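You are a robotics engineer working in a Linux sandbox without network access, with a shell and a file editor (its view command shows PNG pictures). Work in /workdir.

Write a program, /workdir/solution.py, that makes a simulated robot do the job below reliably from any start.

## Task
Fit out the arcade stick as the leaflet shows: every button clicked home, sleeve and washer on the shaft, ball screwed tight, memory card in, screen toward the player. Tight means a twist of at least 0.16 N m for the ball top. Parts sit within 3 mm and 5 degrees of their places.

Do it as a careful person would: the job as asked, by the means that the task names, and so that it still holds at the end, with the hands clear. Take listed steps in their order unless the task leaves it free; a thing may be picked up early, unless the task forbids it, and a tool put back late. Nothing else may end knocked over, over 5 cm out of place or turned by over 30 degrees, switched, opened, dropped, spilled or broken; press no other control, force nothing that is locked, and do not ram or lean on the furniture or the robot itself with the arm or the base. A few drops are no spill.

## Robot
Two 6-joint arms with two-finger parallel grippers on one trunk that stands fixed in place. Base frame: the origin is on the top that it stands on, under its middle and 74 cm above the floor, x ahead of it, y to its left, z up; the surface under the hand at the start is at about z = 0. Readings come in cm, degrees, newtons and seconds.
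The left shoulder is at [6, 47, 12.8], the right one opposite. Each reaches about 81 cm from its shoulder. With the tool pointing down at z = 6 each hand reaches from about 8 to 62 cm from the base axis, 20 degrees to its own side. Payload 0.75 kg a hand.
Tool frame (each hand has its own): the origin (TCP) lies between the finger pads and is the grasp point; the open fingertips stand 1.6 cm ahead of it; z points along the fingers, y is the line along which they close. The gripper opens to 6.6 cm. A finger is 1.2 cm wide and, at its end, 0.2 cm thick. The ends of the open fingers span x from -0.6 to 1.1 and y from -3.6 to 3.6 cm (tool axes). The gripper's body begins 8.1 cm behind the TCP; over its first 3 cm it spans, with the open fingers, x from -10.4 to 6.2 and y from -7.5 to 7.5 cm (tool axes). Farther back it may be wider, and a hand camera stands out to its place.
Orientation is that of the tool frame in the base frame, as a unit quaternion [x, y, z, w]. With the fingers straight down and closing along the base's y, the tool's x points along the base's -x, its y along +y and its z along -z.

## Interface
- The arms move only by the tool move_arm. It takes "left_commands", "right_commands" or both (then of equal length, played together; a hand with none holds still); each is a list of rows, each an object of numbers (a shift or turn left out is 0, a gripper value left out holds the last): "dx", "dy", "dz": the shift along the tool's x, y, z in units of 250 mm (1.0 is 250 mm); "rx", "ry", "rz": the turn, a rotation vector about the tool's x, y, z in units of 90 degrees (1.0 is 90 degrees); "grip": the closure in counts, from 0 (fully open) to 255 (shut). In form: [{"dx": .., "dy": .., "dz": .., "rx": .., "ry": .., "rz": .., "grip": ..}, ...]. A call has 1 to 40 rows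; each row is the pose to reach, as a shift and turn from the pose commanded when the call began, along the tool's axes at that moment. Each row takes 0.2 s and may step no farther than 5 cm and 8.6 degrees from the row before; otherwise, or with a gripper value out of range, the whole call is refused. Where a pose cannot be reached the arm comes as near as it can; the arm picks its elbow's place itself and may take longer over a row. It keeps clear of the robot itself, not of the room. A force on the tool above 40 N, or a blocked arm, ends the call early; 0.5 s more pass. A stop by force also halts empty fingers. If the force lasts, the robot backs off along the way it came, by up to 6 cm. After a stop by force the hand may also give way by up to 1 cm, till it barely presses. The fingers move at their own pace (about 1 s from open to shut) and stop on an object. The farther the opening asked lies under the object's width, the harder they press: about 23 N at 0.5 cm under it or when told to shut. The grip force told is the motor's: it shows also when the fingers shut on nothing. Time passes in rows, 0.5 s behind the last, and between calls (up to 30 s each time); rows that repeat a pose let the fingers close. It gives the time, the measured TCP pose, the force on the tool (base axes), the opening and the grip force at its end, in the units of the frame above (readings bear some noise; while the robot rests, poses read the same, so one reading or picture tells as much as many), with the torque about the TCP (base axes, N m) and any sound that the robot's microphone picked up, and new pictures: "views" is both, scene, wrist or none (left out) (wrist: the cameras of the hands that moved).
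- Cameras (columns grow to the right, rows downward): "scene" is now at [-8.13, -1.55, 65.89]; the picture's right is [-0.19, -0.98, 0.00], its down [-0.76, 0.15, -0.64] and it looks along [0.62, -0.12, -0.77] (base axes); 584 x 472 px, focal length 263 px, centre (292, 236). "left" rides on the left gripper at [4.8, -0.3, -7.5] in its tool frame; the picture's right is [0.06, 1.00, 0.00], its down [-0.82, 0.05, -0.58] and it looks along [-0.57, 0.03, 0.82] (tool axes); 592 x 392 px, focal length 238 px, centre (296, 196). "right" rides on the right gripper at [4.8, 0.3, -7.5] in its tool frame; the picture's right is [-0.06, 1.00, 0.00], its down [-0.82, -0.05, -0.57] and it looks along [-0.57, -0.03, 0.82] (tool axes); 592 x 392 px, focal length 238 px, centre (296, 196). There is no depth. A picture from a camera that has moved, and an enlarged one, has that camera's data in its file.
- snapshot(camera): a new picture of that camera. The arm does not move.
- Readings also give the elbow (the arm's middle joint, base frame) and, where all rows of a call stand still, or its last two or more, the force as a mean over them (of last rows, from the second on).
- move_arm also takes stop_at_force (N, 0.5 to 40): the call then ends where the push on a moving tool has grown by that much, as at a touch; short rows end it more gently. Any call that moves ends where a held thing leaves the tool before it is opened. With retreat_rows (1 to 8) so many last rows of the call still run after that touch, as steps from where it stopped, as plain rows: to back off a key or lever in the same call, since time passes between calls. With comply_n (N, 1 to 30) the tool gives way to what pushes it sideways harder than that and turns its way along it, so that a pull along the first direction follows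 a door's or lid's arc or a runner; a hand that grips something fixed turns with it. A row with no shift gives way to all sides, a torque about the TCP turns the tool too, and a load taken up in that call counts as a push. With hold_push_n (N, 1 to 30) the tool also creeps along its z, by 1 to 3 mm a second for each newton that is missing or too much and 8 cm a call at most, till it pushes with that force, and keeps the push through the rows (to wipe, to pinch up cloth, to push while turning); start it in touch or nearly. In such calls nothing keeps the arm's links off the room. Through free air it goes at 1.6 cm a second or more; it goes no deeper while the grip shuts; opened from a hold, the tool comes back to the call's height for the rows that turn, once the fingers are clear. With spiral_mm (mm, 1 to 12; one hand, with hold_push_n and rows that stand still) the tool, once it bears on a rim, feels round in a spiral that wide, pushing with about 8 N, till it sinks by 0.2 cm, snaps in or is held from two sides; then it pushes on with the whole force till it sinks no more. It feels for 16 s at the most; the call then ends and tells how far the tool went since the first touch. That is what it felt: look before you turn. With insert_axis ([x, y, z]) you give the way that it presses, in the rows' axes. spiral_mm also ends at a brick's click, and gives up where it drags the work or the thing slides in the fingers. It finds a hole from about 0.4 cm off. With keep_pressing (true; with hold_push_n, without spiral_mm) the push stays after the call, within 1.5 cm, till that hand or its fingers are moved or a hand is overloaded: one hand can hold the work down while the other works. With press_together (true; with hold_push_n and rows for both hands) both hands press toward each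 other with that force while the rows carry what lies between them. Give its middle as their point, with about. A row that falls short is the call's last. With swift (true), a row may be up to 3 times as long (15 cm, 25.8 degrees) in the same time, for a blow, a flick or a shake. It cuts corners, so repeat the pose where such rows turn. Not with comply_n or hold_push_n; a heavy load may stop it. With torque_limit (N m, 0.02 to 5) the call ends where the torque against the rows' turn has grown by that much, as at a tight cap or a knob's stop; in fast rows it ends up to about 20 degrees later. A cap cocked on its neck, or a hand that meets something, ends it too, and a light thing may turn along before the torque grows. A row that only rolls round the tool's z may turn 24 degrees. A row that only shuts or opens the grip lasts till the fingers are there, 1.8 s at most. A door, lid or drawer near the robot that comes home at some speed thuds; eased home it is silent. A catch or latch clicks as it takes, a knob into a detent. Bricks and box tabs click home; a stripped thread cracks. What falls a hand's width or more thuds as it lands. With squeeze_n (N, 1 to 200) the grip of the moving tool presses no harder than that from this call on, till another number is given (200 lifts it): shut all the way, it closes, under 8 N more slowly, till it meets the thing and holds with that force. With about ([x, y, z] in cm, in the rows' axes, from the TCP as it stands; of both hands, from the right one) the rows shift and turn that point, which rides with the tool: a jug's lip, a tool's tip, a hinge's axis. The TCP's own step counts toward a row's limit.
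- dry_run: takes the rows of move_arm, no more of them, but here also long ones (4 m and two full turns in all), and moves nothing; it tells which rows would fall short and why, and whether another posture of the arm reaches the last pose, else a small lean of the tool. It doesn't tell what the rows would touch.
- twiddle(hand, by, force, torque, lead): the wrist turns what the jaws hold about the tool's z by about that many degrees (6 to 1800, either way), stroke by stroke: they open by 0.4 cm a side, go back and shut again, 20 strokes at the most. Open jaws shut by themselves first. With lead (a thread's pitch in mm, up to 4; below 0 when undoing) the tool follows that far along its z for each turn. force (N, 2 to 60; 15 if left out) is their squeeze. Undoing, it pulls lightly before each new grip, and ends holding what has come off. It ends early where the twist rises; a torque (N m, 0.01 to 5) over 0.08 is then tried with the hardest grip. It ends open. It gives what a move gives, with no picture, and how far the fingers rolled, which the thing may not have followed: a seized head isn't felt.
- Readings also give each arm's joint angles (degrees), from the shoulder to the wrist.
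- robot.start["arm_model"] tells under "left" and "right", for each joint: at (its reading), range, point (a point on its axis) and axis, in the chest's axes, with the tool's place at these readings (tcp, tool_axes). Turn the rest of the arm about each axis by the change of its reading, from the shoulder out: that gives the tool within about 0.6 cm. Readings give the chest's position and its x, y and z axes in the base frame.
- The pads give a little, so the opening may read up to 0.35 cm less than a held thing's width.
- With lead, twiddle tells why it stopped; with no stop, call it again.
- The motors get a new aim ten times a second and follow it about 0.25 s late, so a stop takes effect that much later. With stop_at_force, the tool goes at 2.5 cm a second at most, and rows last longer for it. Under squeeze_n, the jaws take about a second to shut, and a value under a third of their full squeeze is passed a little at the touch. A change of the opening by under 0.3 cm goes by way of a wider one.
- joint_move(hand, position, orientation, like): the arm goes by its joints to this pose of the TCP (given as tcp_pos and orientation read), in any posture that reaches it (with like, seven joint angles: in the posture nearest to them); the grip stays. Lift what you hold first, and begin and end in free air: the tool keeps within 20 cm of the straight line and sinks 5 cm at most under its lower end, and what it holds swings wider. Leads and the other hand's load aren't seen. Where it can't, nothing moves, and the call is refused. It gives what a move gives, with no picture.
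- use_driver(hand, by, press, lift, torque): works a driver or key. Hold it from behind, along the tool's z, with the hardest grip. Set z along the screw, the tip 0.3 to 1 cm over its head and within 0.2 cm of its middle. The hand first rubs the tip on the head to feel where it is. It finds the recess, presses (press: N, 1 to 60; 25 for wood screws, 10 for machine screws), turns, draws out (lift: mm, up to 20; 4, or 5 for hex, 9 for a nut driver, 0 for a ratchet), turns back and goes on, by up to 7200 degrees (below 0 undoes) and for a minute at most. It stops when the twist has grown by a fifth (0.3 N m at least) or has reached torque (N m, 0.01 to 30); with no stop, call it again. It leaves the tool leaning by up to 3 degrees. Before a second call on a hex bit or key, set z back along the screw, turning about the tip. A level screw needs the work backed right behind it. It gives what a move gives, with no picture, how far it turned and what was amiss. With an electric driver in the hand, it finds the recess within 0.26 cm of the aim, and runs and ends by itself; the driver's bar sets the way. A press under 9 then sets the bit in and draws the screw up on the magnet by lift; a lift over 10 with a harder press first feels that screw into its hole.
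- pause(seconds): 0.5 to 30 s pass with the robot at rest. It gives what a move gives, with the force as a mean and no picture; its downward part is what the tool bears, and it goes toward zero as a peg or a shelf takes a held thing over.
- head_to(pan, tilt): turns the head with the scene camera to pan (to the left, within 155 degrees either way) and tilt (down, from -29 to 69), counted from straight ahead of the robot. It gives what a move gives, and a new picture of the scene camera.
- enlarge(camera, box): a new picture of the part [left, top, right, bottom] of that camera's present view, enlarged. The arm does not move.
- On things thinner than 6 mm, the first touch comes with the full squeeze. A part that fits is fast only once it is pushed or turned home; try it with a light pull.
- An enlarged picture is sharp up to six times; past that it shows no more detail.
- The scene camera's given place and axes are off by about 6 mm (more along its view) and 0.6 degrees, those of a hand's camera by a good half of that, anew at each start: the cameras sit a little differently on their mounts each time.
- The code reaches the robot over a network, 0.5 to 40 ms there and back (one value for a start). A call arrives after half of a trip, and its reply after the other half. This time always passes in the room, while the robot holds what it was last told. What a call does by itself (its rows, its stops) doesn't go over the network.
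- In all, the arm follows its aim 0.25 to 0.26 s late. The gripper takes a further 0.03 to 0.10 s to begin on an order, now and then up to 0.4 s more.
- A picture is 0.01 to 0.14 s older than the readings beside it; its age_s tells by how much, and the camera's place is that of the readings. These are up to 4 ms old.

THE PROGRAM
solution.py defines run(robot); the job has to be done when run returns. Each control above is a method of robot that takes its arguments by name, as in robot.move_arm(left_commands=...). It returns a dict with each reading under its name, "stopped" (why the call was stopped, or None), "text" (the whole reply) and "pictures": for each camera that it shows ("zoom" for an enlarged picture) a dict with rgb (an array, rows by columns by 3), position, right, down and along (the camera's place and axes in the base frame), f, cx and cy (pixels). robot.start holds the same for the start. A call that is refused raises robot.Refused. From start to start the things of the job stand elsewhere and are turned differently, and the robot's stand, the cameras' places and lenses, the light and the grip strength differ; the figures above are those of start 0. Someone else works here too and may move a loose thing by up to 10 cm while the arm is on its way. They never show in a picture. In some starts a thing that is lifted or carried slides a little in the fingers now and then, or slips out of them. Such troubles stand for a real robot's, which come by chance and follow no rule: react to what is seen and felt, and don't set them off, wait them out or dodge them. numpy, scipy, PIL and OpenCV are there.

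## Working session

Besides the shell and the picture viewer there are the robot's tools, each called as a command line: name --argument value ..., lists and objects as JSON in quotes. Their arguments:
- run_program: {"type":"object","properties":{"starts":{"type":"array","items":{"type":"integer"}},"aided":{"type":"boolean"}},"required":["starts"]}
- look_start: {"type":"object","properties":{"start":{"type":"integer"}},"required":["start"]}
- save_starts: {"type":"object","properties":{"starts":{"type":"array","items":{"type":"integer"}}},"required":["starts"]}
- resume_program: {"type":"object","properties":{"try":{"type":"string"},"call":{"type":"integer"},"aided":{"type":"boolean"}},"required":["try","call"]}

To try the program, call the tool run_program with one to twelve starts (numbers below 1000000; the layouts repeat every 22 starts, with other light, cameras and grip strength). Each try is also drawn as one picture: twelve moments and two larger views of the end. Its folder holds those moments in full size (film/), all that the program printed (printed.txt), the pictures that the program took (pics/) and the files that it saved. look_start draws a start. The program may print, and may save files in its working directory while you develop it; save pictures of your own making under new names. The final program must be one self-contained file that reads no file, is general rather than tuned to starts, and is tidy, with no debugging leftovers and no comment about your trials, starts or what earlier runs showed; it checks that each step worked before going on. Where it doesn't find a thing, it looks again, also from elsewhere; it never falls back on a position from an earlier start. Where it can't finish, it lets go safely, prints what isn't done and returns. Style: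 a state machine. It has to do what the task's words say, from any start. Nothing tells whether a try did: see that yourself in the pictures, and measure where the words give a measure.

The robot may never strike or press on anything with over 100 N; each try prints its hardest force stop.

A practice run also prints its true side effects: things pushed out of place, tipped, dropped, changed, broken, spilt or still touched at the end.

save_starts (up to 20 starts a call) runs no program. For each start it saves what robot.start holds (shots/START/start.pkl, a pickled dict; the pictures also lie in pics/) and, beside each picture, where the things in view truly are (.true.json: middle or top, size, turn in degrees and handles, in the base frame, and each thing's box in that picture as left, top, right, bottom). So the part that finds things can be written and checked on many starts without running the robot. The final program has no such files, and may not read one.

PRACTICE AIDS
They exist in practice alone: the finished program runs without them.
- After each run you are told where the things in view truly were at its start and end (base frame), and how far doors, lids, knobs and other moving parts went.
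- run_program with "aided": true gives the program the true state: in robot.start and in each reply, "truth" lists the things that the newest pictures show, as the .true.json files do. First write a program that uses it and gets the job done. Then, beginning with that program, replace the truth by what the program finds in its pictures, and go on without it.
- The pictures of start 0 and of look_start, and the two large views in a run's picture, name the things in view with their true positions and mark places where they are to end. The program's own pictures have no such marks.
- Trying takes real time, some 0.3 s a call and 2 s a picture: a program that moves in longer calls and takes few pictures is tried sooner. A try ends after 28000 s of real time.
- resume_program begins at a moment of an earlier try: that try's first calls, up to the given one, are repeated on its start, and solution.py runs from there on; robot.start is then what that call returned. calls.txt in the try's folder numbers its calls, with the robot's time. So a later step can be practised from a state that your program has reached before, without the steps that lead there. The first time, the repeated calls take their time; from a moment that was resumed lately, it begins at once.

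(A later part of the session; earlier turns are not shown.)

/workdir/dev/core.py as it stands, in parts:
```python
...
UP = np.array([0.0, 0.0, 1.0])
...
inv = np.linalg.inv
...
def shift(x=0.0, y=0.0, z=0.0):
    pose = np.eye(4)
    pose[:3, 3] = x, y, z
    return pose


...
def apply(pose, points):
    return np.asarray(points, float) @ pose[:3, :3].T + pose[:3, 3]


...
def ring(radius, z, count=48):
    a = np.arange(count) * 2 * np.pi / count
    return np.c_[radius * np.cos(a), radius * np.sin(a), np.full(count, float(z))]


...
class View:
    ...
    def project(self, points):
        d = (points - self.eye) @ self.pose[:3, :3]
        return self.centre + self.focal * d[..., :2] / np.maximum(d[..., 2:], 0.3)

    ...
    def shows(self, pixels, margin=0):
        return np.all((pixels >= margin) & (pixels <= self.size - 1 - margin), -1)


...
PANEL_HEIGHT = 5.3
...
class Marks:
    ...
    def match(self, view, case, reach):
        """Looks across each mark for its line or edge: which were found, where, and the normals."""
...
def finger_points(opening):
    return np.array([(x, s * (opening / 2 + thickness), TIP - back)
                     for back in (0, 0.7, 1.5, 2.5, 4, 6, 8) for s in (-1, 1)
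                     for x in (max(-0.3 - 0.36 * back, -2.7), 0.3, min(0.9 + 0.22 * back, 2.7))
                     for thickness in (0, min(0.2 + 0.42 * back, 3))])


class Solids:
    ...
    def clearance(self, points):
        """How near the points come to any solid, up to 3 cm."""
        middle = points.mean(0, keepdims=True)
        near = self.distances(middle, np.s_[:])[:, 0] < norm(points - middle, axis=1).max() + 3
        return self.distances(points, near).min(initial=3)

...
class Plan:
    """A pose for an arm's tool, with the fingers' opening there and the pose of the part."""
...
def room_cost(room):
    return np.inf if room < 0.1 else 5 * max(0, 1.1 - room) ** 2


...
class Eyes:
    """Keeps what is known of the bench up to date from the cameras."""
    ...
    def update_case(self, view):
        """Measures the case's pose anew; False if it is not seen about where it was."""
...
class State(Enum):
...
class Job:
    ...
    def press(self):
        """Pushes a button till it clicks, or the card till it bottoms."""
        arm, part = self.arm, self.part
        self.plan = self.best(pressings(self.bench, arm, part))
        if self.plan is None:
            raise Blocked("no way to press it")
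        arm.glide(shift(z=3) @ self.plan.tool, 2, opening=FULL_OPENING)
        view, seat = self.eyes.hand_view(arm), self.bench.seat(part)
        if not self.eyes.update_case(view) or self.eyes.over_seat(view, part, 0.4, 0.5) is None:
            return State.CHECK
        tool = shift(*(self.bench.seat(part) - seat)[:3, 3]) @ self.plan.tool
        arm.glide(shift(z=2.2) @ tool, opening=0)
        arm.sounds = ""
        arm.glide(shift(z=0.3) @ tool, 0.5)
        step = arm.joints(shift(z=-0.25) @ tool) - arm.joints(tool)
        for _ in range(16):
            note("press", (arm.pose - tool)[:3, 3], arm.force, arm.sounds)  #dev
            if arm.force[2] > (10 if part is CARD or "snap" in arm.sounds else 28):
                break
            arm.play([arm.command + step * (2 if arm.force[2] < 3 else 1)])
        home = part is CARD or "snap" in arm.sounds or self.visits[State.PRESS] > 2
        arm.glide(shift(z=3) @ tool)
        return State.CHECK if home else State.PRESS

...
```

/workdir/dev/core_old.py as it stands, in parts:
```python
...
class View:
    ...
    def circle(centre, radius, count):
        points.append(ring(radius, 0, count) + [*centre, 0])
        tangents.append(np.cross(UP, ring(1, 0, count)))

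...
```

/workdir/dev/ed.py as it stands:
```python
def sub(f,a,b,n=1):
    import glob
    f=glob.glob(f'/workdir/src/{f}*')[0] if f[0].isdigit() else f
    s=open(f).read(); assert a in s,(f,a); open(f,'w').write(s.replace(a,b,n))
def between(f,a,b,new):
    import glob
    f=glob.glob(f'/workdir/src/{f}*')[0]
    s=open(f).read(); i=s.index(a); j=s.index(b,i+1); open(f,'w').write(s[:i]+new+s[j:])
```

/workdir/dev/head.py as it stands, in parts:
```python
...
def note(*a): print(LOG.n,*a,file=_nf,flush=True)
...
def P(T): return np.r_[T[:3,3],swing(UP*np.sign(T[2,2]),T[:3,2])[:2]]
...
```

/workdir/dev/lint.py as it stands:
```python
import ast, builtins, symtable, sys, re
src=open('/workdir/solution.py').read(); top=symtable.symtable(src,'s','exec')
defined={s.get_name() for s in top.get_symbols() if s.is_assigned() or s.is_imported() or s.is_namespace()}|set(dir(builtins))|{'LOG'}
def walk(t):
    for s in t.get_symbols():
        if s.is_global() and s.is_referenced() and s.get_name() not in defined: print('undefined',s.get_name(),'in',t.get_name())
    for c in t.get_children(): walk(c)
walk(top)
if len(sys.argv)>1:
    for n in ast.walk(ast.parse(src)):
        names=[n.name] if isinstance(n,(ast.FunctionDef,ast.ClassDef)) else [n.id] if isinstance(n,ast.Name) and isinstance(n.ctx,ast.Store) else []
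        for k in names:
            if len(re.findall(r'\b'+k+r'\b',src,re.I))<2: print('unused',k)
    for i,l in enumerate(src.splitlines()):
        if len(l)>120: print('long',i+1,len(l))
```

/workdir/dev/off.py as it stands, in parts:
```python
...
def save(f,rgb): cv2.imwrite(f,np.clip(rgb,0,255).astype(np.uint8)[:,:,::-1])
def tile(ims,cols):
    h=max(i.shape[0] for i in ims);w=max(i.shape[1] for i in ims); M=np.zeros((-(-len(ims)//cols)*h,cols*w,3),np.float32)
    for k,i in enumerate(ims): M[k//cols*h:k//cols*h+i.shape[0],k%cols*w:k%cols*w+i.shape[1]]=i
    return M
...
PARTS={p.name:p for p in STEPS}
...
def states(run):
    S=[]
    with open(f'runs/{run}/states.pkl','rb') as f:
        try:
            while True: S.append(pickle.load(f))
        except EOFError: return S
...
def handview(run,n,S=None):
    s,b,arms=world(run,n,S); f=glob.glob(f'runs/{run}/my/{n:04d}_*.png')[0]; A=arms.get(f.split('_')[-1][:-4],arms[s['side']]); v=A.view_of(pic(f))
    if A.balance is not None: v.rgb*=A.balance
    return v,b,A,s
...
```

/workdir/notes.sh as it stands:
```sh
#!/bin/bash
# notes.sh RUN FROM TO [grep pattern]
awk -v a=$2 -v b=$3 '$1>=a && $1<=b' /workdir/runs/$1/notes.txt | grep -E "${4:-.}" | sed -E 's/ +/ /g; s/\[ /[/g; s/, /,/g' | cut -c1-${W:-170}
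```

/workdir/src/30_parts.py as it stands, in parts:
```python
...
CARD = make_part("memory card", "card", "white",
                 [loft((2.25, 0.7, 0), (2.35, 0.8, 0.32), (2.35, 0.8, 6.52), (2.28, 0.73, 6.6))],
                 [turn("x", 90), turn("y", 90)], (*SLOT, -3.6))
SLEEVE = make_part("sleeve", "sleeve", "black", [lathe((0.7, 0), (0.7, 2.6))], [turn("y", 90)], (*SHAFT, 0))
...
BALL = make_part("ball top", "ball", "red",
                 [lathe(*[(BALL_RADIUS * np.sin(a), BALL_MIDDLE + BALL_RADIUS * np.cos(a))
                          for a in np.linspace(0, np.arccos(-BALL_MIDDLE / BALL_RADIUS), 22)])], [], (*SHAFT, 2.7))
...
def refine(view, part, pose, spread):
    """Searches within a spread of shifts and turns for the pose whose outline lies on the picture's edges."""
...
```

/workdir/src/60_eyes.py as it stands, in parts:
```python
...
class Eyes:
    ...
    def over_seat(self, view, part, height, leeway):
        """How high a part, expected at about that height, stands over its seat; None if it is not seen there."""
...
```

View /tmp/m1.png

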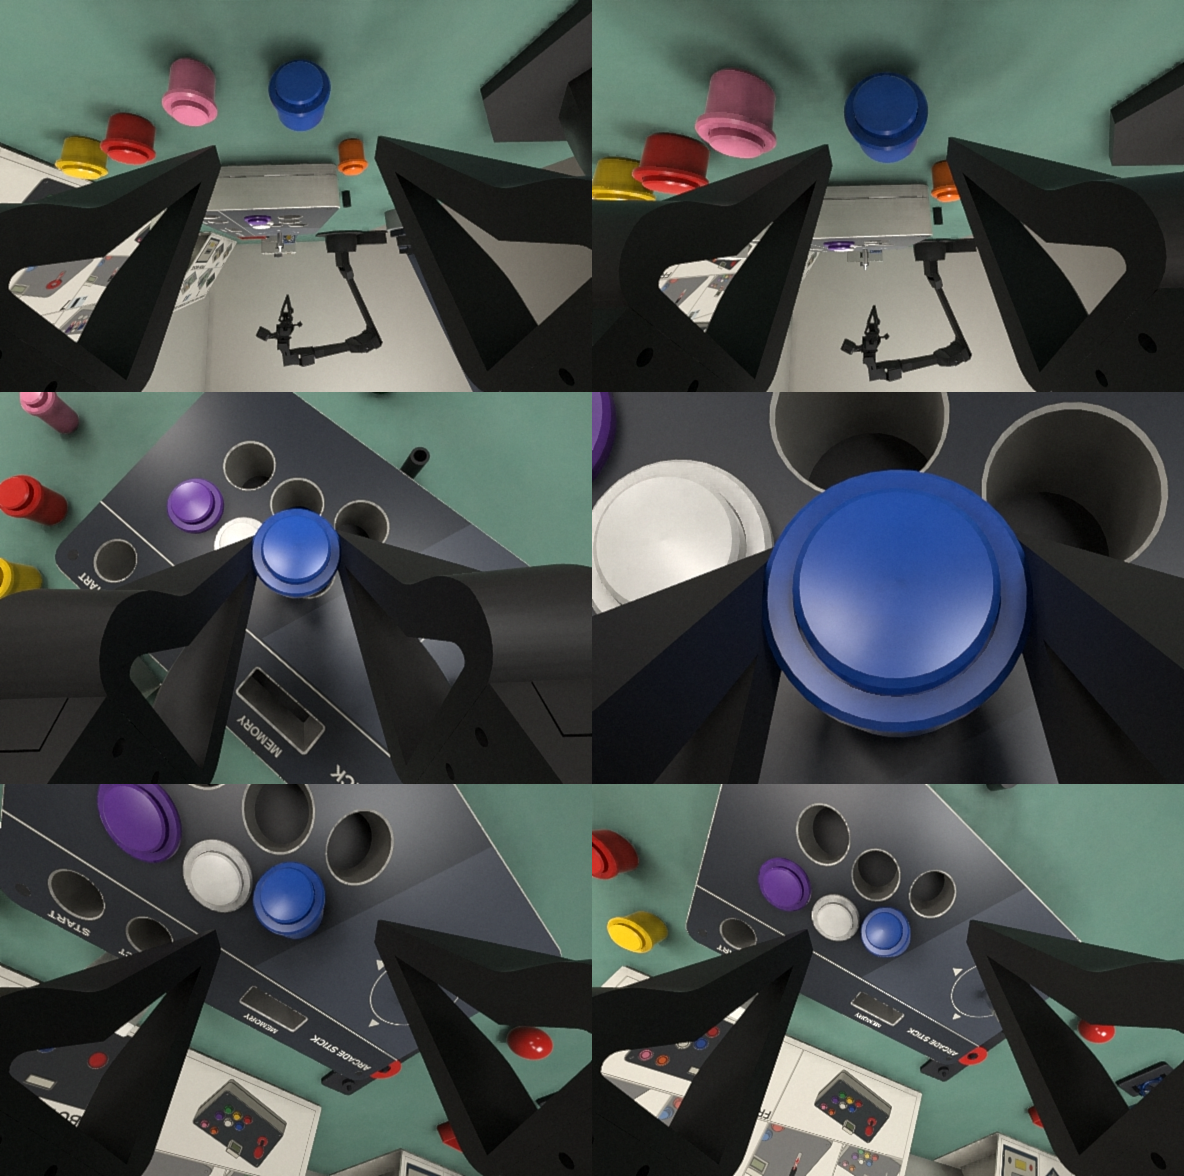

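```bash
cd /workdir && cat src/60_eyes.py | sed -n '/def update_case/,$p'; sed -n '/^def fittings/,/^def viewpoints/p' src/50_plan.py; sed -n '/^class Bench/,/^def /p' src/50_plan.py
```

```text
    def update_case(self, view):
        """Measures the case's pose anew; False if it is not seen about where it was."""
        before = self.bench.case
        case = self.bench.marks.find_case(view, before, 12, range(-18, 19, 3), 4)
        if case is None or norm((case - before)[:3, 3]) > 3: note("case lost", case is None)  #dev
        if case is None:
            return False
        self.bench.case = case
        return norm((case - before)[:3, 3]) < 3

    def update_parts(self, arm, view, near, held=None):
        """Recognises the loose parts around a point in a hand camera's view, past the pieces that are held.

        Gives, for each part found, the share of its outline that agrees."""
        bench, screened, shares = self.bench, finger_mask(arm, view) | silhouette(view, held or [], 6), {}
        for part, pose in bench.recognise(view, bench.unfitted[held is not None:], 0.3, screened, near).items():
            pose, share = refine_lying(view, part, pose, 0.2)
            if share > 0.4:
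                bench.loose[part], shares[part] = turned_like(part, pose, bench.loose.get(part, pose)), share
        return shares

    def locate(self, arm, view, part, wide):
        """Updates a loose part's pose, widely or closely; False if the view does not show the part."""
        pose, share = refine_lying(view, part, self.bench.loose[part], 0.7 if wide else 0.2)
        rival = self.update_parts(arm, view, pose[:3, 3]).get(part, 0) if wide else 0
        note("locate", wide, round(rival, 2), round(share, 2), P(pose), tru(arm, part))  #dev
        if share > max(rival + 0.05, 0.5 if wide else 0.4):
            self.bench.loose[part] = pose
            return True
        return rival > 0

    def held(self, arm, view, part, hold):
        """The pose of a part in the fingers (tool frame), and the share of its outline that agrees."""
        view = View(view.rgb, arm.mount, view.focal, view.centre)
        slant = np.clip(angle_between(hold[:3, 2], view.eye - part.middle(hold)) / 7, 1, 5)  # unclear from end-on
        spread = np.array([0.35, 0.06, 0.35, *{BALL: [0.01] * 3, WASHER: [1, 12, 1]}.get(part, [1, slant, 1])])
        fit = refine(view, part, hold, spread)
        return fit if fit[1] > 0.65 else max(fit, refine(view, part, hold, 2.2 * spread), key=lambda option: option[1])

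    def over_seat(self, view, part, height, leeway):
        """How high a part, expected at about that height, stands over its seat; None if it is not seen there."""
        hidden = max(0, -part.seat[2] - height)
        shown = replace(part, pieces=tuple(np.maximum(piece, [-9, -9, hidden]) for piece in part.pieces))
        pose, share = refine(view, shown, self.bench.seat(part) @ shift(z=height), [0.04, 0.04, leeway, 0.5, 0.5, 0.5])
        note("over_seat", P(inv(self.bench.seat(part)) @ pose), round(share, 2))  #dev
        seen = share > (0.5 if part in (CARD, SLEEVE, BALL) else 0.62)
        return (inv(self.bench.seat(part)) @ pose)[2, 3] if seen else None


def finger_mask(arm, view):
    """Which pixels of a hand camera's view the fingers cover."""
    points = finger_points(arm.opening)
    fingers = [points[s * points[:, 1] > 0] for s in (-1, 1)]
    return silhouette(View(view.rgb, arm.mount, view.focal, view.centre), fingers, int(view.focal / 100))




def fittings(bench, arm, part, hold):
    """The ways in which an arm can bring a part, held like this, over its seat."""
    solids, opening = solids_on(bench, part), width_in(part, hold) + RELEASE_GAP
    for yaw in [0] if part is CARD else range(0, 360, 15):
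        pose = bench.seat(part) @ turn("z", yaw)
        tool = pose @ inv(hold)
        tool[2, 3] += max(0, PANEL_HEIGHT + 0.75 - apply(tool, finger_points(opening))[:, 2].min())
        if angle_between(tool[:3, 2], -UP) > (8 if part is BALL else 45):
            return
        cost = posture_cost(arm, tool) + (posture_cost(arm, tool @ turn("z", FIRST_STROKE)) if part is BALL else 0)
        if cost < np.inf and (room := solids.room(tool, opening)) > 0.1:
            view = View(np.empty((390, 590, 0)), shift(z=2) @ tool @ arm.mount, 238, np.array([295, 195]))
            seen = view.shows(view.project(apply(bench.case, bench.marks.points))).mean()
            yield Plan(cost + room_cost(room + 0.5) + 6 * max(0, 0.6 - seen), arm, tool, opening, tool @ hold)


def free_spots(bench, part):
    """Places on the open bench where the arms work well, as rows of x, y and a cost, the best first."""
    solids, spots = solids_on(bench, part), []
    for x, y in itertools.product(range(8, 50, 2), range(-54, 8, 2)):
        room = solids.distances(np.array([[x, y, 0.5], [x, y, 2.5]]), np.s_[:]).min() - part.radius
        if room > 1.5:
            spots.append((x, y, abs(norm([x - 6, y + 47]) - 38) / 8 + 0.6 * max(0, 6 - room)))
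    return np.array(sorted(spots, key=lambda spot: spot[2]))


def placing(bench, arm, part, hold, spots):
    """The best way in which an arm can lay a held part down on one of these spots; None if there is none.

    Upright is best. Else it must lie so that the next grasp can turn it up by a quarter turn;
    the ball, which tends to roll hole up, as nearly upright as may be."""
    solids, opening = solids_on(bench, part), min(FULL_OPENING, width_in(part, hold) + 2 * RELEASE_GAP)
    steady = np.array([tilt_of(rest) for rest in part.rests])
    leans = (heading(-hold[[2, 0], 2]) + np.r_[steady, -steady] + 180) % 360 - 180
    leans = {*leans[(leans > min(LEANS) - 8) & (leans < max(LEANS) + 8)], *MAKESHIFT_LEANS}
    leans |= {-45, -38, -20, 40, 52, 59} if part is BALL else set()
    plans = []
    for lean, yaw in itertools.product(leans, range(0, 360, 30)):
        tool = pointing_down(UP, yaw, lean)
        tool[:3, 3] -= [*part.middle(tool @ hold)[:2], apply(tool @ hold, part.corners)[:, 2].min()]
        tilt = tilt_of(tool @ hold)
        detour = tilt if part is BALL else 30 * np.ceil((tilt - 8) / 89) + 20 * (np.abs(tilt - steady).min() > 8)
        near = norm(spots[:, :2] - arm.shoulder[:2], axis=1) < 55 + HAND_LENGTH * norm(tool[:2, 2])
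        for x, y, cost in spots[near][:60:5]:
            there = shift(x, y) @ tool
            plans.append(Plan(detour + cost + posture_cost(arm, there) / 2, arm, there, opening, there @ hold))

    def will_do(plan):
        next_grasp = pinch(part, plan.pose, heading(-plan.pose[:, 2]), max(LEANS))
        tools = [next_grasp, plan.tool] if tilt_of(plan.pose) > 8 else [plan.tool]
        return all(posture_cost(arm, tool) < np.inf and solids.room(tool, opening) > 0.8 for tool in tools)

    return next(filter(will_do, sorted(plans, key=lambda plan: plan.cost)), None)


def pressings(bench, arm, part):
    """The ways in which an arm can set its shut fingertips on top of a seated part."""
    solids, top = solids_on(bench, part), apply(bench.seat(part), part.height * UP)
    for yaw, lean in itertools.product(range(-180, 180, 30), (0, 10, 20, 30, 40)):
        tool = pointing_down(top, heading(-arm.pose[:, 0]) + yaw, lean) @ shift(-0.3, 0, -TIP)
        cost = posture_cost(arm, tool)
        if cost < np.inf:
            yield Plan(cost + room_cost(solids.room(tool, 0) + 0.5) + abs(yaw) / 60, arm, tool, 0, bench.seat(part))


def viewpoints(bench, arm, point, facing=UP):
```

```bash
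cd /workdir && grep -n "over_seat(" src/*.py dev/*.py | grep -v foot_over; cat > /tmp/a.py <<'E'
from ed import *
between('60','    def over_seat(self, view, part, height, leeway):','def finger_mask','''    def over_seat(self, view, part, height, leeway):
        """How high a part, expected at about that height, stands over its seat; None if it is not seen there.

        A button or the card is also looked for higher up, where it may have stuck in its hole."""
        seat, fits = self.bench.seat(part), []
        for guess in [height, *np.arange(1.2, -part.seat[2], 0.7)]:
            hidden = max(0, -part.seat[2] - guess)
            shown = replace(part, pieces=tuple(np.maximum(piece, [-9, -9, hidden]) for piece in part.pieces))
            pose, share = refine(view, shown, seat @ shift(z=guess), [0.04, 0.04, leeway, 0.5, 0.5, 0.5])
            fits.append((share - 0.1 * (guess > height), (inv(seat) @ pose)[2, 3]))
        note("over_seat", np.round(fits, 2).tolist())  #dev
        share, height = max(fits)
        return height if share > (0.5 if part in (CARD, SLEEVE, BALL) else 0.62) else None


''')
E
./py /tmp/a.py; sed -n '/def over_seat/,/def finger_mask/p' src/60_eyes.py | tail -8; cat dev/ed.py; sed -n 1,80p src/30_parts.py; cat build.sh
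```

```text
src/60_eyes.py:129:    def over_seat(self, view, part, height, leeway):
src/70_job.py:293:        if not self.eyes.update_case(view) or self.eyes.over_seat(view, part, 0.4, 0.5) is None:
src/70_job.py:367:        height = self.eyes.over_seat(view, part, 0, 0.3)
src/70_job.py:528:        height = self.eyes.over_seat(view, BALL, 0.3, 0.3) if self.eyes.update_case(view) else None
dev/core.py:1410:    def over_seat(self, view, part, height, leeway):
dev/core.py:1721:        if not self.eyes.update_case(view) or self.eyes.over_seat(view, part, 0.4, 0.5) is None:
dev/core.py:1795:        height = self.eyes.over_seat(view, part, 0, 0.3)
dev/core.py:1956:        height = self.eyes.over_seat(view, BALL, 0.3, 0.3) if self.eyes.update_case(view) else None
dev/core_old.py:1237:    def over_seat(self, view, part, height, leeway):
dev/core_old.py:1502:        if self.eyes.over_seat(view, part, 0.4, 0.5) is None:
dev/core_old.py:1569:        height = self.eyes.over_seat(view, part, 0, 0.3) if self.eyes.update_case(view) else None
            pose, share = refine(view, shown, seat @ shift(z=guess), [0.04, 0.04, leeway, 0.5, 0.5, 0.5])
            fits.append((share - 0.1 * (guess > height), (inv(seat) @ pose)[2, 3]))
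        note("over_seat", np.round(fits, 2).tolist())  #dev
        share, height = max(fits)
        return height if share > (0.5 if part in (CARD, SLEEVE, BALL) else 0.62) else None


def finger_mask(arm, view):
def sub(f,a,b,n=1):
    import glob
    f=glob.glob(f'/workdir/src/{f}*')[0] if f[0].isdigit() else f
    s=open(f).read(); assert a in s,(f,a); open(f,'w').write(s.replace(a,b,n))
def between(f,a,b,new):
    import glob
    f=glob.glob(f'/workdir/src/{f}*')[0]
    s=open(f).read(); i=s.index(a); j=s.index(b,i+1); open(f,'w').write(s[:i]+new+s[j:])
# ---------------------------------------------------------------- the parts
# A part's frame lies in the middle of its foot, with z up when it is fitted.


def lathe(*profile):
    return np.vstack([ring(radius, z) for radius, z in profile])


def block(half_x, half_y, low, high):
    return np.array(list(itertools.product((-half_x, half_x), (-half_y, half_y), (low, high))), float)


def loft(*profile):
    """A solid through rectangles with rounded corners, each given by its half sides and its height."""
    corner = ring(0.1, 0, 8) @ turn("z", 22.5)[:3, :3]
    return np.vstack([corner + np.sign(corner) * [x - 0.092, y - 0.092, 0] + [0, 0, z] for x, y, z in profile])


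@dataclass(frozen=True, eq=False)
class Part:
    name: str
    kind: str
    colour: str
    pieces: tuple  # corners of convex pieces
    rests: tuple  # the poses in which it can lie on a level surface, the upright one first
    seat: tuple  # where its foot belongs, in the case's frame

    @cached_property
    def corners(self):
        return np.vstack(self.pieces)

    @cached_property
    def faces(self):
        """For each piece, the planes that bound it."""
        return [np.unique(ConvexHull(piece).equations.round(5), axis=0) for piece in self.pieces]

    @property
    def height(self):
        return self.corners[:, 2].max()

    @property
    def radius(self):
        return self.corners[:, 0].max()

    def middle(self, pose):
        return apply(pose, [0, 0, BALL_MIDDLE if self.kind == "ball" else self.height / 2])


def make_part(name, kind, colour, pieces, rests, seat=()):
    lying = [shift(z=-apply(rest, np.vstack(pieces))[:, 2].min()) @ rest for rest in rests]
    return Part(name, kind, colour, tuple(pieces), (np.eye(4), *lying), seat)


def make_button(colour):
    r = 1.375 if colour in SMALL else 1.675
    pieces = [lathe((r - 0.335, 0), (r - 0.19, 0.25), (r - 0.19, BUTTON_DEPTH)),
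              lathe((r, BUTTON_DEPTH), (r, 2.42), (r - 0.1, 2.55)),
              lathe((r - 0.45, 2.55), (r - 0.45, 2.845), (r - 0.55, 2.95))]
    return make_part(f"{colour} button", "button", colour, pieces, [turn("y", a) for a in (85, 136, 180)],
                     (*HOLES[colour], -BUTTON_DEPTH))


BUTTON_DEPTH = 2.2
BALL_RADIUS, BALL_MIDDLE = 1.75, 1.55
BUTTONS = [make_button(colour) for colour in ("purple", "white", "blue", "green", "yellow", "red", "pink", "orange")]
CARD = make_part("memory card", "card", "white",
                 [loft((2.25, 0.7, 0), (2.35, 0.8, 0.32), (2.35, 0.8, 6.52), (2.28, 0.73, 6.6))],
                 [turn("x", 90), turn("y", 90)], (*SLOT, -3.6))
SLEEVE = make_part("sleeve", "sleeve", "black", [lathe((0.7, 0), (0.7, 2.6))], [turn("y", 90)], (*SHAFT, 0))
WASHER = make_part("washer", "washer", "red", [lathe((1.9, 0), (1.9, 0.2))], [], (*SHAFT, 0))
BALL = make_part("ball top", "ball", "red",
                 [lathe(*[(BALL_RADIUS * np.sin(a), BALL_MIDDLE + BALL_RADIUS * np.cos(a))
                          for a in np.linspace(0, np.arccos(-BALL_MIDDLE / BALL_RADIUS), 22)])], [], (*SHAFT, 2.7))
STEPS = [*BUTTONS, CARD, SLEEVE, WASHER, BALL]
HOLDER = make_part("peg holder", "holder", "black", [block(2.6, 8.2, 0, 0.8)], [])
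PEGS, PEG_SHOULDER, PEG_TOP = (-5.6, 0, 5.6), 1.8, 2.4
LEAFLET_CORNERS = np.array([[0, -21, 0], [0, 21, 0], [13.5, 21, 26.5], [13.5, -21, 26.5]])
CASE_CORNERS = block(*PANEL_HALF, -PANEL_HEIGHT, 0)

# ---------------------------------------------------------------- seeing the parts
#!/bin/bash
# build.sh dev [tail.py] : development build with logging; build.sh : the plain build (lines marked #dev are left out)
cd /workdir; cat src/*.py > dev/core.py
if [ -n "$1" ]; then shift; cp dev/core.py solution.py; printf '\n\n' >> solution.py; cat dev/head.py "$@" >> solution.py; else grep -v '#dev' dev/core.py > solution.py; fi
python3 -m py_compile solution.py
python3 dev/lint.py
```

```bash
cd /workdir && cat > /tmp/a.py <<'E'
from ed import *
sub('70','''        if not self.eyes.update_case(view) or self.eyes.over_seat(view, part, 0.4, 0.5) is None:
            return State.CHECK
        tool = shift(*(self.bench.seat(part) - seat)[:3, 3]) @ self.plan.tool
''','''        if not self.eyes.update_case(view) or (height := self.eyes.over_seat(view, part, 0.4, 0.5)) is None:
            return State.CHECK
        proud = max(0, height - 0.6)
        tool = shift(*(self.bench.seat(part) - seat)[:3, 3] + proud * UP) @ self.plan.tool
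''')
sub('70','''        for _ in range(16):
            note("press"''','''        for _ in range(16 + int(4 * proud)):
            note("press"''')
E
./py /tmp/a.py; ./build.sh dev; cat > dev/chk_seat.py <<'E'
from off import *
import re
core.note=lambda *a: N.append(a)
for run in sorted(glob.glob('runs/044*'))+sorted(glob.glob('runs/041*')):
    r=run[5:]; S=states(r); out=[]; st=None
    for l in open(run+'/notes.txt'):
        m=re.match(r'(\d+) == (\w+) (.*) (left|right)',l)
        if m: st,part=m[2],PARTS[m[3]]
        m=re.match(r'(\d+) over_seat \[(.*)\] ([\d.]+)',l)
        if m and part.kind in('button','card'):
            n=int(m[1]); old=float(m[2].split()[2]); sh=float(m[3]); N=[]
            v,b,A,s=handview(r,n,S); E=Eyes.__new__(Eyes); E.bench=b
            if not E.update_case(v): print('lost',r,n); continue
            h=E.over_seat(v,part,*((0.4,0.5) if st=='PRESS' else (0,0.3)))
            f=N[-1][1]; margin=f[0][0]-max(x[0] for x in f[1:] if abs(x[1]-f[0][1])>.3 or x is f[-1])
            if h is None or abs(h-old)>0.1 or margin<0.2: print(r,n,st,part.name,old,sh,'->',h,f)
            out.append(round(old,1)) if st=='PRESS' else 0
    print(r,out,flush=True)
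E
./py dev/chk_seat.py
```

```text
044_start117 [0.1, 0.1, 0.1, 0.1, 0.1, 0.1, 0.1, 0.1, 0.1]
044_start68 [0.1, 0.1, 0.1, 0.1, 0.1, 0.1, 0.1, 0.1, 0.0]
044_start88 [-0.1, 0.1, 0.0, -0.0, 0.1, 0.1, -0.1, 0.0, -0.1]
044_start89 [0.0, 0.1, 0.1, 0.1, 0.1, 0.1, 0.1, 0.1, 0.1]
044_start90 [0.1, 0.1, 0.0, 0.0, 0.1, 0.1, 0.0, 0.1, -0.1]
044_start91 [0.1, 0.2, 0.0, 0.1, 0.1, 0.2, 0.2, 0.2, 0.2]
044_start92 [0.2, 0.2, 0.1, 0.1, 0.2, 0.1, 0.2, 0.2, 0.1]
044_start93 [0.1, 0.1, -0.1, 0.1, 0.1, -0.1, 0.1, 0.1, 0.0]
044_start94 123 PRESS blue button 0.3 0.31 -> None [[0.31, 0.3], [0.24, 0.34], [0.23, 0.43]]
044_start94 125 CHECK blue button 0.29 0.31 -> None [[0.31, 0.29], [0.22, 0.42], [0.14, 0.97]]
044_start94 127 CHECK blue button 0.4 0.53 -> None [[0.53, 0.4], [0.5, 0.55], [0.6, 0.56]]
044_start94 [0.1, 0.2, 0.3, 0.0, 0.1, 0.1, 0.0, 0.1, 0.1, 0.0]
044_start96 361 PRESS memory card -0.06 0.88 -> -0.06253667637963645 [[0.88, -0.06], [0.68, 0.52], [0.52, 0.65], [0.26, 2.59], [0.26, 3.3]]
044_start96 [0.1, 0.1, 0.1, 0.0, 0.1, 0.1, 0.1, 0.1, -0.1]
044_start97 [0.1, 0.2, 0.1, 0.1, 0.2, 0.1, 0.2, 0.2, -0.1]
044_start98 [0.0, 0.1, 0.1, 0.1, 0.2, -0.1, 0.1, 0.1, 0.1]
041_start53 [0.1, 0.2, 0.0, 0.1, 0.1, 0.2, 0.1, 0.1, 0.0]
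041_start66 [-0.2, 0.1, 0.1, -0.0, 0.1, 0.1, -0.2, 0.0, -0.1]
041_start67 [0.1, 0.1, 0.1, 0.1, 0.1, 0.1, 0.1, 0.1, 0.1]
041_start68 []
041_start69 109 PRESS blue button 0.04 0.88 -> 0.03641307708965513 [[0.88, 0.04], [0.67, 0.03], [0.68, 0.05]]
041_start69 [0.1, 0.1, 0.0, 0.1, 0.1, -0.0, 0.1, 0.0, -0.0]
041_start70 [0.1, 0.1, 0.1, 0.1, 0.1, 0.1, 0.1, 0.1, 0.0]
041_start71 [0.1, 0.1, 0.1, 0.0, 0.1, 0.1, 0.1, 0.1, 0.0]
041_start72 [0.2, 0.2, 0.1, 0.1, 0.2, 0.1, 0.1, 0.1, 0.1]
041_start74 116 PRESS blue button -0.12 0.81 -> -0.12324450485839877 [[0.81, -0.12], [0.75, -0.18], [0.65, -0.22]]
041_start74 [0.0, 0.1, -0.1, -0.0, 0.1, 0.1, 0.1, 0.0, -0.1]
041_start75 227 PRESS pink button 0.25 0.5 -> None [[0.5, 0.25], [0.25, 0.29], [0.18, 0.31]]
041_start75 229 CHECK pink button 0.2 0.45 -> None [[0.45, 0.2], [0.22, 0.5], [0.32, 1.71]]
041_start75 231 CHECK pink button -0.53 0.48 -> None [[0.48, -0.53], [0.23, 0.7], [0.4, 0.81]]
041_start75 [0.1, 0.1, 0.1, 0.1, 0.1, 0.1, 0.2, 0.2, 0.2, -0.1]
041_start76 189 PRESS red button -0.08 0.77 -> -0.08035434776554107 [[0.77, -0.08], [0.67, -0.15], [0.58, -0.16]]
041_start76 [0.1, 0.1, 0.0, 0.0, 0.1, -0.1, 0.1, 0.1, 0.1]
041_start95 [0.1, 0.1, 0.1, 0.1, 0.2, 0.1, 0.2, 0.2, 0.1]
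```

```bash
cd /workdir && rm -f /tmp/m?.png; cat > /tmp/a.py <<'E'
from off import *
core.note=lambda *a:None
ims=[]
for r,n,name in [('044_start94',k,'blue button') for k in (119,123,125,127,136,138)]+[('041_start75',k,'pink button') for k in (223,227,231)]:
    try: v,b,A,s=handview(r,n)
    except Exception as e: print(r,n,e); continue
    E=Eyes.__new__(Eyes); E.bench=b; print(E.update_case(v)); part=PARTS[name]
    c=v.project(apply(b.seat(part),[[0,0,2.5]]))[0].astype(int); k=3
    im=cv2.resize(np.pad(v.rgb,((80,80),(80,80),(0,0)))[c[1]+10:c[1]+150,c[0]+10:c[0]+150],None,fx=k,fy=k,interpolation=cv2.INTER_CUBIC)
    im=(im/255).clip(0,1)**.7*255
    for q in v.project(apply(b.seat(part),ring(part.radius-0.17,2.2))): cv2.circle(im,tuple(np.round((q-c+70+.5)*k).astype(int)),1,(255,255,0),-1)
    ims.append(im)
save('/tmp/m1.png',tile(ims,3))
E
./py /tmp/a.py; W=150 ./notes.sh 041_start75 205 250
```

```text
True
True
True
True
True
True
True
True
True
206 over_seat [-0.01 0.01 -0. -0.21 -0.05] 0.98
206 check -0.003848262728773477 []
206 == CHOOSE pink button right 282.9
206 choose 2.9 right 1.4 [38.54 4.87 3.11 17.26 -10.11]
206 == GRASP pink button right 282.9
208 locate True 0.96 0.97 [38.42 5.07 0. -0. 0. ] []
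210 locate False 0 0.91 [38.4 5.06 0. 0. 0. ] []
213 gripped [-0.14 -0.14 -0.31 -0.64 0.49] 2.44 2.75 hold [0.73 -0.07 2.72 0.19 19.21]
215 held [0.81 -0.14 2.73 2.2 25.28] 0.79 2.44
215 == CARRY pink button right 297.8
215 carry 2.0 [33.92 -26.84 7.95 18.26 -17.68] [32.56 -8.26 133.6 11.33 30.34 -17.24]
217 held [0.91 -0.14 2.67 2.58 30.91] 0.62 2.44
217 == INSERT pink button right 302.5
220 held [0.91 -0.14 2.69 3.16 32.62] 0.55 2.42
221 aimed [-0.06 0.06 0.55 -0.97 -1.78]
222 lowered [0.01 -0.04 -0.28 -2.06 -2.48] [-0.3 0.8 0.9] []
222 tipped 3.22259454533398 []
223 in True [0. -0.07 -0.27 -1.95 -2.44] [-0.3 0.8 0.9] []
225 == PRESS pink button right 311.4
227 over_seat [-0.06 -0.01 0.25 -0.28 -0.12] 0.5
227 == CHECK pink button right 313.9
229 over_seat [-0.07 -0. 0.2 -0.28 -0.16] 0.45
229 check None []
229 == CHECK pink button right 315.1
231 over_seat [-0.01 -0.03 -0.53 0.09 -0.2 ] 0.48
231 check None []
231 == SURVEY pink button right 318.0
238 survey True {'orange': [27.2,-46.7,0.0],'memory': [16.6,14.4,0.0],'ball t': [24.8,0.3,-0.0],'sleeve': [9.8,7.2,0.7],'washer': [18.8,5.7,0.8],'pink
238 == CHOOSE pink button right 322.6
238 choose 2.3 right 1.5 [33.54 -26.91 7.82 8.92 -17.9 ]
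238 == GRASP pink button right 322.6
240 locate True 0.89 0.88 [34.57 -26.39 5.01 13.62 -25.02] []
242 locate False 0 0.84 [34.38 -26.25 4.9 16.08 -19.96] []
248 gripped [-0. -0.01 -0.01 -0.37 0.79] 2.58 2.75 hold [-0.03 -0. 3.05 0.23 -6.48]
250 held [-0.14 -0.09 3.47 1.44 -5.83] 0.66 2.58
250 == CARRY pink button right 347.4
250 carry 0.5 [34.35 -26.35 7.72 -4.74 3.7 ] [36.98 8.91 108.75 -1.68 68.15 -28.24]
```

View /tmp/m1.png

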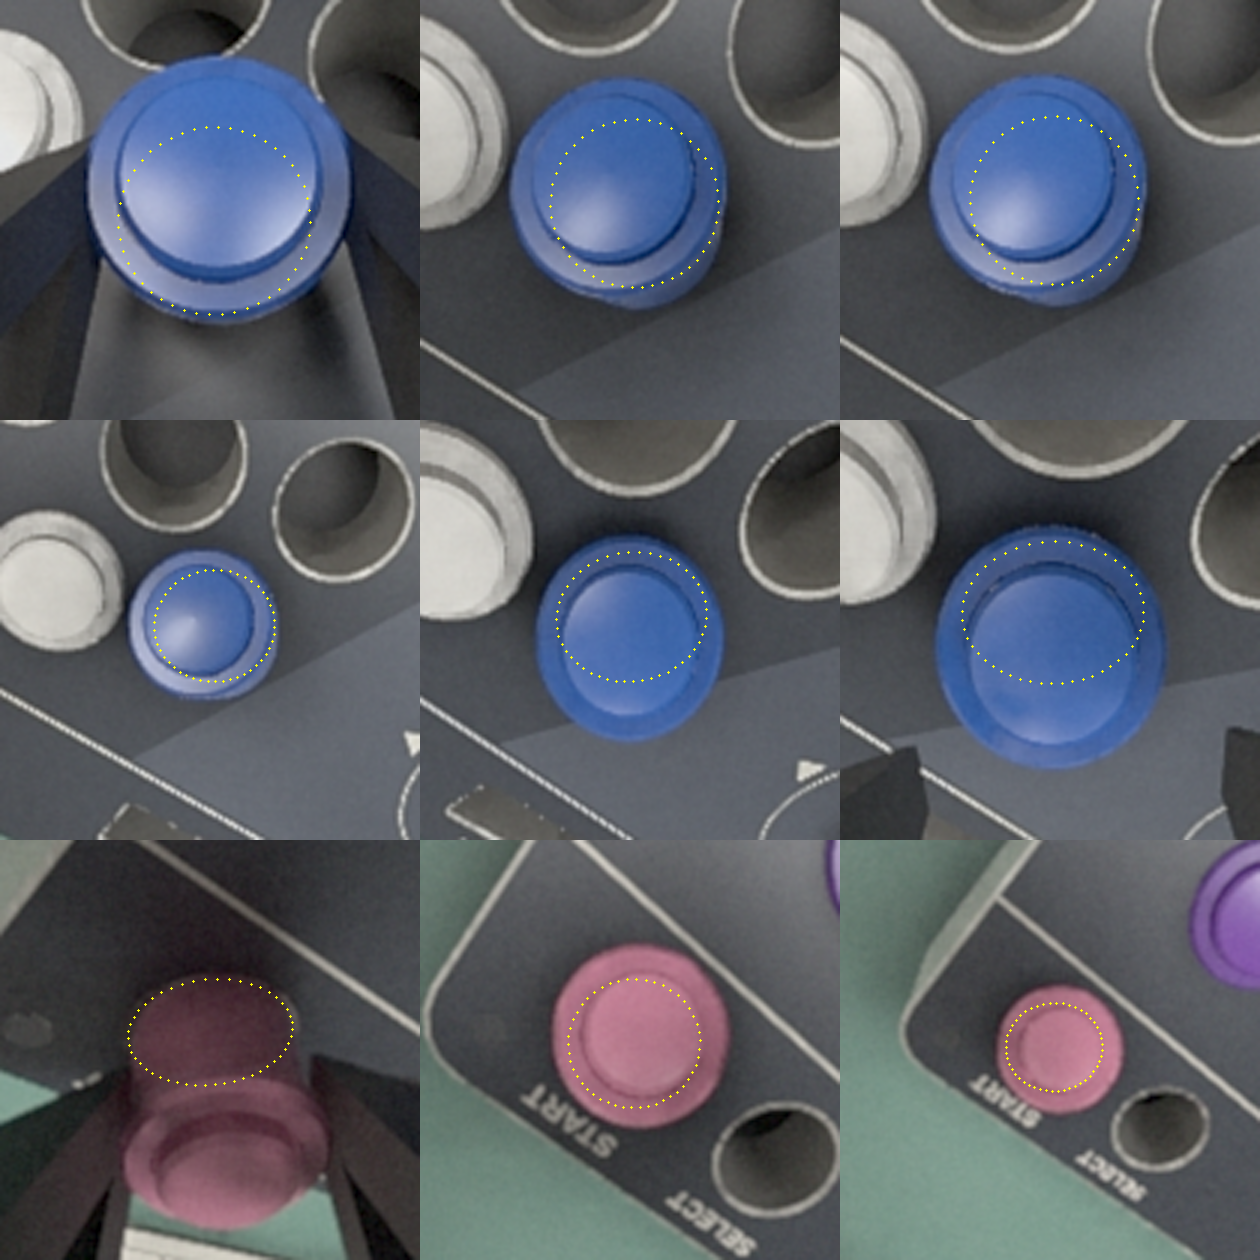

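```bash
cd /workdir && cat > /tmp/a.py <<'E'
from ed import *
between('60','    def over_seat(self, view, part, height, leeway):','def finger_mask','''    def over_seat(self, view, part, height, leeway):
        """How high a part, expected at about that height, stands over its seat; None if it is not seen there."""
        hidden = max(0, -part.seat[2] - height)
        shown = replace(part, pieces=tuple(np.maximum(piece, [-9, -9, hidden]) for piece in part.pieces))
        pose, share = refine(view, shown, self.bench.seat(part) @ shift(z=height), [0.04, 0.04, leeway, 0.5, 0.5, 0.5])
        note("over_seat", P(inv(self.bench.seat(part)) @ pose), round(share, 2))  #dev
        seen = share > (0.5 if part in (CARD, SLEEVE, BALL) else 0.62)
        return (inv(self.bench.seat(part)) @ pose)[2, 3] if seen else None


''')
sub('70','''        if not self.eyes.update_case(view) or (height := self.eyes.over_seat(view, part, 0.4, 0.5)) is None:
            return State.CHECK
        proud = max(0, height - 0.6)
        tool = shift(*(self.bench.seat(part) - seat)[:3, 3] + proud * UP) @ self.plan.tool
''','''        if not self.eyes.update_case(view) or self.eyes.over_seat(view, part, 0.4, 0.5) is None:
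            return State.CHECK
        tool = shift(*(self.bench.seat(part) - seat)[:3, 3]) @ self.plan.tool
''')
sub('70','''        for _ in range(16 + int(4 * proud)):
            note("press"''','''        for _ in range(16):
            note("press"''')
import glob,re,collections
C=collections.defaultdict(lambda:[0,0])
for run in sorted(glob.glob('runs/0[34]*/notes.txt')):
    d=None
    for l in open(run):
        m=re.match(r'(\d+) == (\w+) (.*) (left|right)',l)
        if m: st,part=m[2],m[3]
        m=re.match(r'(\d+) in \w+ \[(.*?)\]',l)
        if m and 'button' in part: d=round(float(m[2].split()[2]),1)
        m=re.match(r'(\d+) over_seat \[(.*)\] ([\d.]+)',l)
        if m and d is not None: C[d][float(m[3])<0.62]+=1; d=None
for k in sorted(C): print(k,C[k])
E
./py /tmp/a.py; sed -n '/^class Solids/,/^def posture_cost/p' src/50_plan.py
```

```text
-1.0 [26, 2]
-0.9 [88, 0]
-0.8 [127, 0]
-0.7 [75, 1]
-0.6 [38, 3]
-0.5 [26, 3]
-0.4 [4, 1]
-0.3 [0, 4]
class Solids:
    """Blocks, and cylinders around turned pieces, each given with its pose."""

    def __init__(self, solids):
        self.frames = np.array([inv(pose) for _, pose in solids])
        self.low, self.high = (np.array([end(piece, 0) for piece, _ in solids])[:, None] for end in (np.min, np.max))
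        radii = np.array([norm(piece[:, :2], axis=1).max() for piece, _ in solids])
        self.round = radii < 1.01 * self.high[:, 0, :2].min(1)

    def distances(self, points, which):
        frames, high, turned = self.frames[which], self.high[which], self.round[which]
        p = points @ frames[:, :3, :3].transpose(0, 2, 1) + frames[:, None, :3, 3]
        beyond = np.maximum(self.low[which] - p, p - high)
        beyond[turned, :, :2] = norm(p[turned, :, :2], axis=2, keepdims=True) - high[turned, :, :1] - [0, 99]
        return norm(np.maximum(beyond, 0), axis=2) + np.minimum(beyond.max(2), 0)

    def clearance(self, points):
        """How near the points come to any solid, up to 3 cm."""
        middle = points.mean(0, keepdims=True)
        near = self.distances(middle, np.s_[:])[:, 0] < norm(points - middle, axis=1).max() + 3
        return self.distances(points, near).min(initial=3)

    def room(self, pose, opening):
        """The least room around the hand as it comes straight down to a pose."""
        return min(self.clearance(np.vstack([apply(pose, points) + z * UP for z in (0, 2, 4)]))
                   for points in (finger_points(opening), HAND_BODY))


def solids_on(bench, but=None, above=0.0):
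    """Everything that stands on the bench, but for one part, and rises above that height."""
    a, _, _, d = LEAFLET_CORNERS
    solids = [*FIXTURES, (CASE_CORNERS, bench.case), (lathe((0.45, 0), (0.45, SHAFT_TOP)), bench.case @ shift(*SHAFT)),
              (block(4, 22, 0, norm(d - a) + 1), bench.leaflet @ turn("y", angle_between(d - a, UP)) @ shift(3.5))]
    if bench.holder is not None:
        solids.append((HOLDER.corners, bench.holder))
        solids += [(lathe((0.6, 0), (0.6, PEG_TOP)), bench.holder @ shift(y=y)) for y in PEGS]
    placed = {**bench.loose, **{part: bench.seat(part) for part in bench.fitted}}
    solids += [(piece, pose) for part, pose in placed.items() if part is not but for piece in part.pieces]
    return Solids([(piece, pose) for piece, pose in solids if apply(pose, piece)[:, 2].max() > above])


# ---------------------------------------------------------------- planning

RELEASE_GAP = 0.7
FIRST_STROKE = 110
LEANS = (0, 10, -10, 20, -20, 30, 40, -38, 52)
MAKESHIFT_LEANS = (0, 22)
PINCHES = {"button": (2.32, 0.85), "card": (5.9, 1.4), "sleeve": (1.9, 0.8), "washer": (0.1, 0.55),
           "ball": (BALL_MIDDLE, 1.1)}  # how high a part is pinched, and how far the fingertips reach past that


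@dataclass
class Plan:
    """A pose for an arm's tool, with the fingers' opening there and the pose of the part."""
    cost: float
    arm: Arm
    tool: np.ndarray
    opening: float
    pose: np.ndarray

    @property
    def hold(self):
        return inv(self.tool) @ self.pose


def cheapest(plans):
    return min(plans, key=lambda plan: plan.cost, default=None)


def width_in(part, hold):
    return np.ptp(apply(hold, part.corners)[:, 1])


def posture_cost(arm, tool):
```

```bash
cd /workdir && cat > /tmp/a.py <<'E'
from ed import *
sub('50','''            seen = view.shows(view.project(apply(bench.case, bench.marks.points))).mean()
            yield Plan(cost + room_cost(room + 0.5) + 6 * max(0, 0.6 - seen), arm, tool, opening, tool @ hold)
''','''            seen = view.shows(view.project(apply(bench.case, bench.marks.points))).mean()
            if part.kind == "button":  # one that is let go with only its foot in the hole may cock
                fingers = apply(tool, finger_points(opening))
                tool[2, 3] -= next(z for z in (0.45, 0.25, 0) if solids.clearance(fingers - z * UP) > 0.09)
                cost += 10 * max(0, (tool @ hold)[2, 3] - PANEL_HEIGHT + 0.7)
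            yield Plan(cost + room_cost(room + 0.5) + 6 * max(0, 0.6 - seen), arm, tool, opening, tool @ hold)
''')
E
./py /tmp/a.py; ./build.sh dev; cat resume.py; cat dev/head.py | head -120
```

```text
#!/usr/bin/env python3
"""resume.py RUN CALL [tail.py]: builds a development solution.py that goes on from the last state begun at or before that call"""
import sys,pickle,base64,subprocess
run,n=sys.argv[1],int(sys.argv[2]); S=[]
with open(f'runs/{run}/states.pkl','rb') as f:
    try:
        while True: S.append(pickle.load(f))
    except EOFError: pass
s=[x for x in S if x['n']<=n][-1]; s=[x for x in S if x['n']==s['n'] and x['part']==s['part']][0]; print('call',s['n'],s['state'],s['part'])
open('/tmp/resume_tail.py','w').write(f'''
SAVED=pickle.loads(__import__('base64').b64decode({base64.b64encode(pickle.dumps(s))!r}))
def restore(robot):
    s=SAVED; N={{p.name:p for p in STEPS}}
    def init(a,robot,side): a.robot,a.side,a.sounds=robot,side,''; a.__dict__.update(s['arms'][side]); a.read(robot.start)
    Arm.__init__=init; j=Job(robot); b=j.bench
    b.case,b.leaflet,b.holder=s['case'],s['leaflet'],s['holder']; b.loose={{N[k]:T for k,T in s['loose'].items()}}; b.fitted=[N[k] for k in s['fitted']]; b.cover(*[N[s['part']]]*(s['state'] in('PRESS','CHECK')))
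    j.part,j.hold,j.arm=N[s['part']],s['hold'],j.arms[s['side']=='right']; j.__dict__.update(s.get('job',{{}}))
    if s.get('plan'): j.plan=Plan(0,j.arm,*s['plan'])
    return j
def go(j):
    j.prepare=lambda:State[SAVED['state']]; j.run()
def run(robot):
    robot=Log(robot); robot.start=robot.pause(seconds=0.5); go(restore(robot))
''')
subprocess.run(['./build.sh','dev','/tmp/resume_tail.py',*sys.argv[3:]])
import pickle, json, os, time
np.set_printoptions(suppress=True,linewidth=200,precision=2)
class Log:
    def __init__(s, robot):
        s.truth=[]; s._r=robot; s.start=robot.start; s.Refused=robot.Refused; s.n=0
        s.f=open('log.pkl','wb'); s._put('start',{},robot.start)
        global LOG; LOG=s
    def _put(s,name,kw,r):
        d={k:v for k,v in r.items() if k!='pictures'}
        d['pictures']={c:{k:v for k,v in p.items() if k!='rgb'} for c,p in (r.get('pictures') or {}).items()}
        s.truth=r.get('truth') or getattr(s,'truth',[])
        pickle.dump((s.n,name,kw,d),s.f); s.f.flush()
        os.makedirs('my',exist_ok=True)
        for c,p in (r.get('pictures') or {}).items():
            cv2.imwrite(f'my/{s.n:04d}_{c}.png',p['rgb'][:,:,::-1],[cv2.IMWRITE_PNG_COMPRESSION,1])
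            json.dump({k:np.asarray(v).tolist() for k,v in p.items() if k!='rgb'},open(f'my/{s.n:04d}_{c}.json','w'))
    def __getattr__(s,name):
        def call(**kw):
            try:
                r=getattr(s._r,name)(**kw)
            except s.Refused as e:
                s.n+=1; s._put(name,kw,{'refused':str(e),'text':''}); raise
            s.n+=1; s._put(name,kw,r); return r
        return call
_nf=open('notes.txt','w')
def note(*a): print(LOG.n,*a,file=_nf,flush=True)
def tru(A,part): return [(t['centre'],t['yaw'],t.get('tilt')) for t in LOG.truth if part.name in t['name']]
def keep_held(A,hold,part): pickle.dump((A.mount,hold,A.opening,part.name),open(f'my/{LOG.n:04d}.pkl','wb'))
_cf=open('states.pkl','wb')
def checkpoint(j,state):
    b=j.bench
    pickle.dump(dict(n=LOG.n,state=state.name,part=j.part.name,side=j.arm.side,hold=j.hold,case=b.case,leaflet=b.leaflet,holder=b.holder,loose={p.name:T for p,T in b.loose.items()},fitted=[p.name for p in b.fitted],
      plan=j.plan and (j.plan.tool,j.plan.opening,j.plan.pose),job={k:v for k,v in j.__dict__.items() if isinstance(v,(bool,int,float,np.ndarray))},
      arms={a.side:{k:getattr(a,k) for k in ('offsets','calibrated','balance','mount','given_mount','command','q','shoulder','opening')} for a in j.arms}),_cf); _cf.flush()
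def P(T): return np.r_[T[:3,3],swing(UP*np.sign(T[2,2]),T[:3,2])[:2]]
def maybe_drop(j,path): return path
```

```bash
cd /workdir && ./resume.py 044_start92 497
```

```text
call 496 SCREW ball top
```

resume_program --try "044_start92" --call 496 --aided true

```text
start 92: the program ran to its end; ended at 816 s after 91 calls; force stops 0; side effects: none; picture: runs/045_start92/film.png
truly, at the start (base frame, cm): arcade stick case middle [31.2, -12.3, 4.5], turned -87.0 degrees; shaft sleeve middle [49.4, -2.7, 1.3], turned 60.0 degrees; dust washer middle [30.4, 11.0, 1.9], turned -84.0 degrees; memory card middle [48.9, -16.0, 3.3], turned 4.0 degrees; large red button middle [25.3, -30.2, 1.5], turned 169.0 degrees; large yellow button middle [13.5, -32.1, 1.5], turned -110.0 degrees; large green button middle [37.4, -48.4, 1.5], turned -56.0 degrees; large blue button middle [15.2, -14.3, 1.5], turned -97.0 degrees; large white button middle [48.4, -44.9, 1.5], turned 138.0 degrees; large purple button middle [45.0, -23.0, 1.5], turned 116.0 degrees; small orange button middle [32.3, -42.2, 1.5], turned 53.0 degrees; small pink button middle [42.8, -31.8, 1.5], turned 72.0 degrees; ball top middle [51.5, 12.8, 1.6], turned -164.0 degrees; peg holder middle [30.4, 11.0, 1.2], turned -84.0 degrees; processor fan middle [40.0, -63.5, 0.8], turned -90.0 degrees; memory module middle [25.0, -62.6, 2.4], turned 0.0 degrees
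truly, at the end (base frame, cm): arcade stick case middle [31.2, -12.3, 4.5], turned -87.0 degrees; shaft sleeve middle [29.5, -3.6, 6.6], turned 52.0 degrees; dust washer middle [29.5, -3.6, 5.4], turned -140.0 degrees; memory card middle [37.3, -9.7, 5.0], turned -87.0 degrees; large red button middle [26.7, -13.3, 4.6], turned 166.0 degrees; large yellow button middle [28.2, -17.0, 4.6], turned -121.0 degrees; large green button middle [28.4, -20.8, 4.6], turned -9.0 degrees; large blue button middle [30.7, -13.8, 4.6], turned -118.0 degrees; large white button middle [32.2, -17.5, 4.6], turned -160.0 degrees; large purple button middle [32.4, -21.3, 4.6], turned 131.0 degrees; small orange button middle [37.8, -18.7, 4.6], turned 83.0 degrees; small pink button middle [38.0, -22.5, 4.6], turned 105.0 degrees; ball top middle [29.5, -3.5, 9.7], turned -111.0 degrees; new fan middle [28.3, 35.5, 2.8], turned -90.0 degrees; fan holder middle [28.3, 35.5, 0.9], turned -90.0 degrees; memory module middle [25.0, -62.6, 2.4], turned 0.0 degrees
The arcade stick is fitted out.
```

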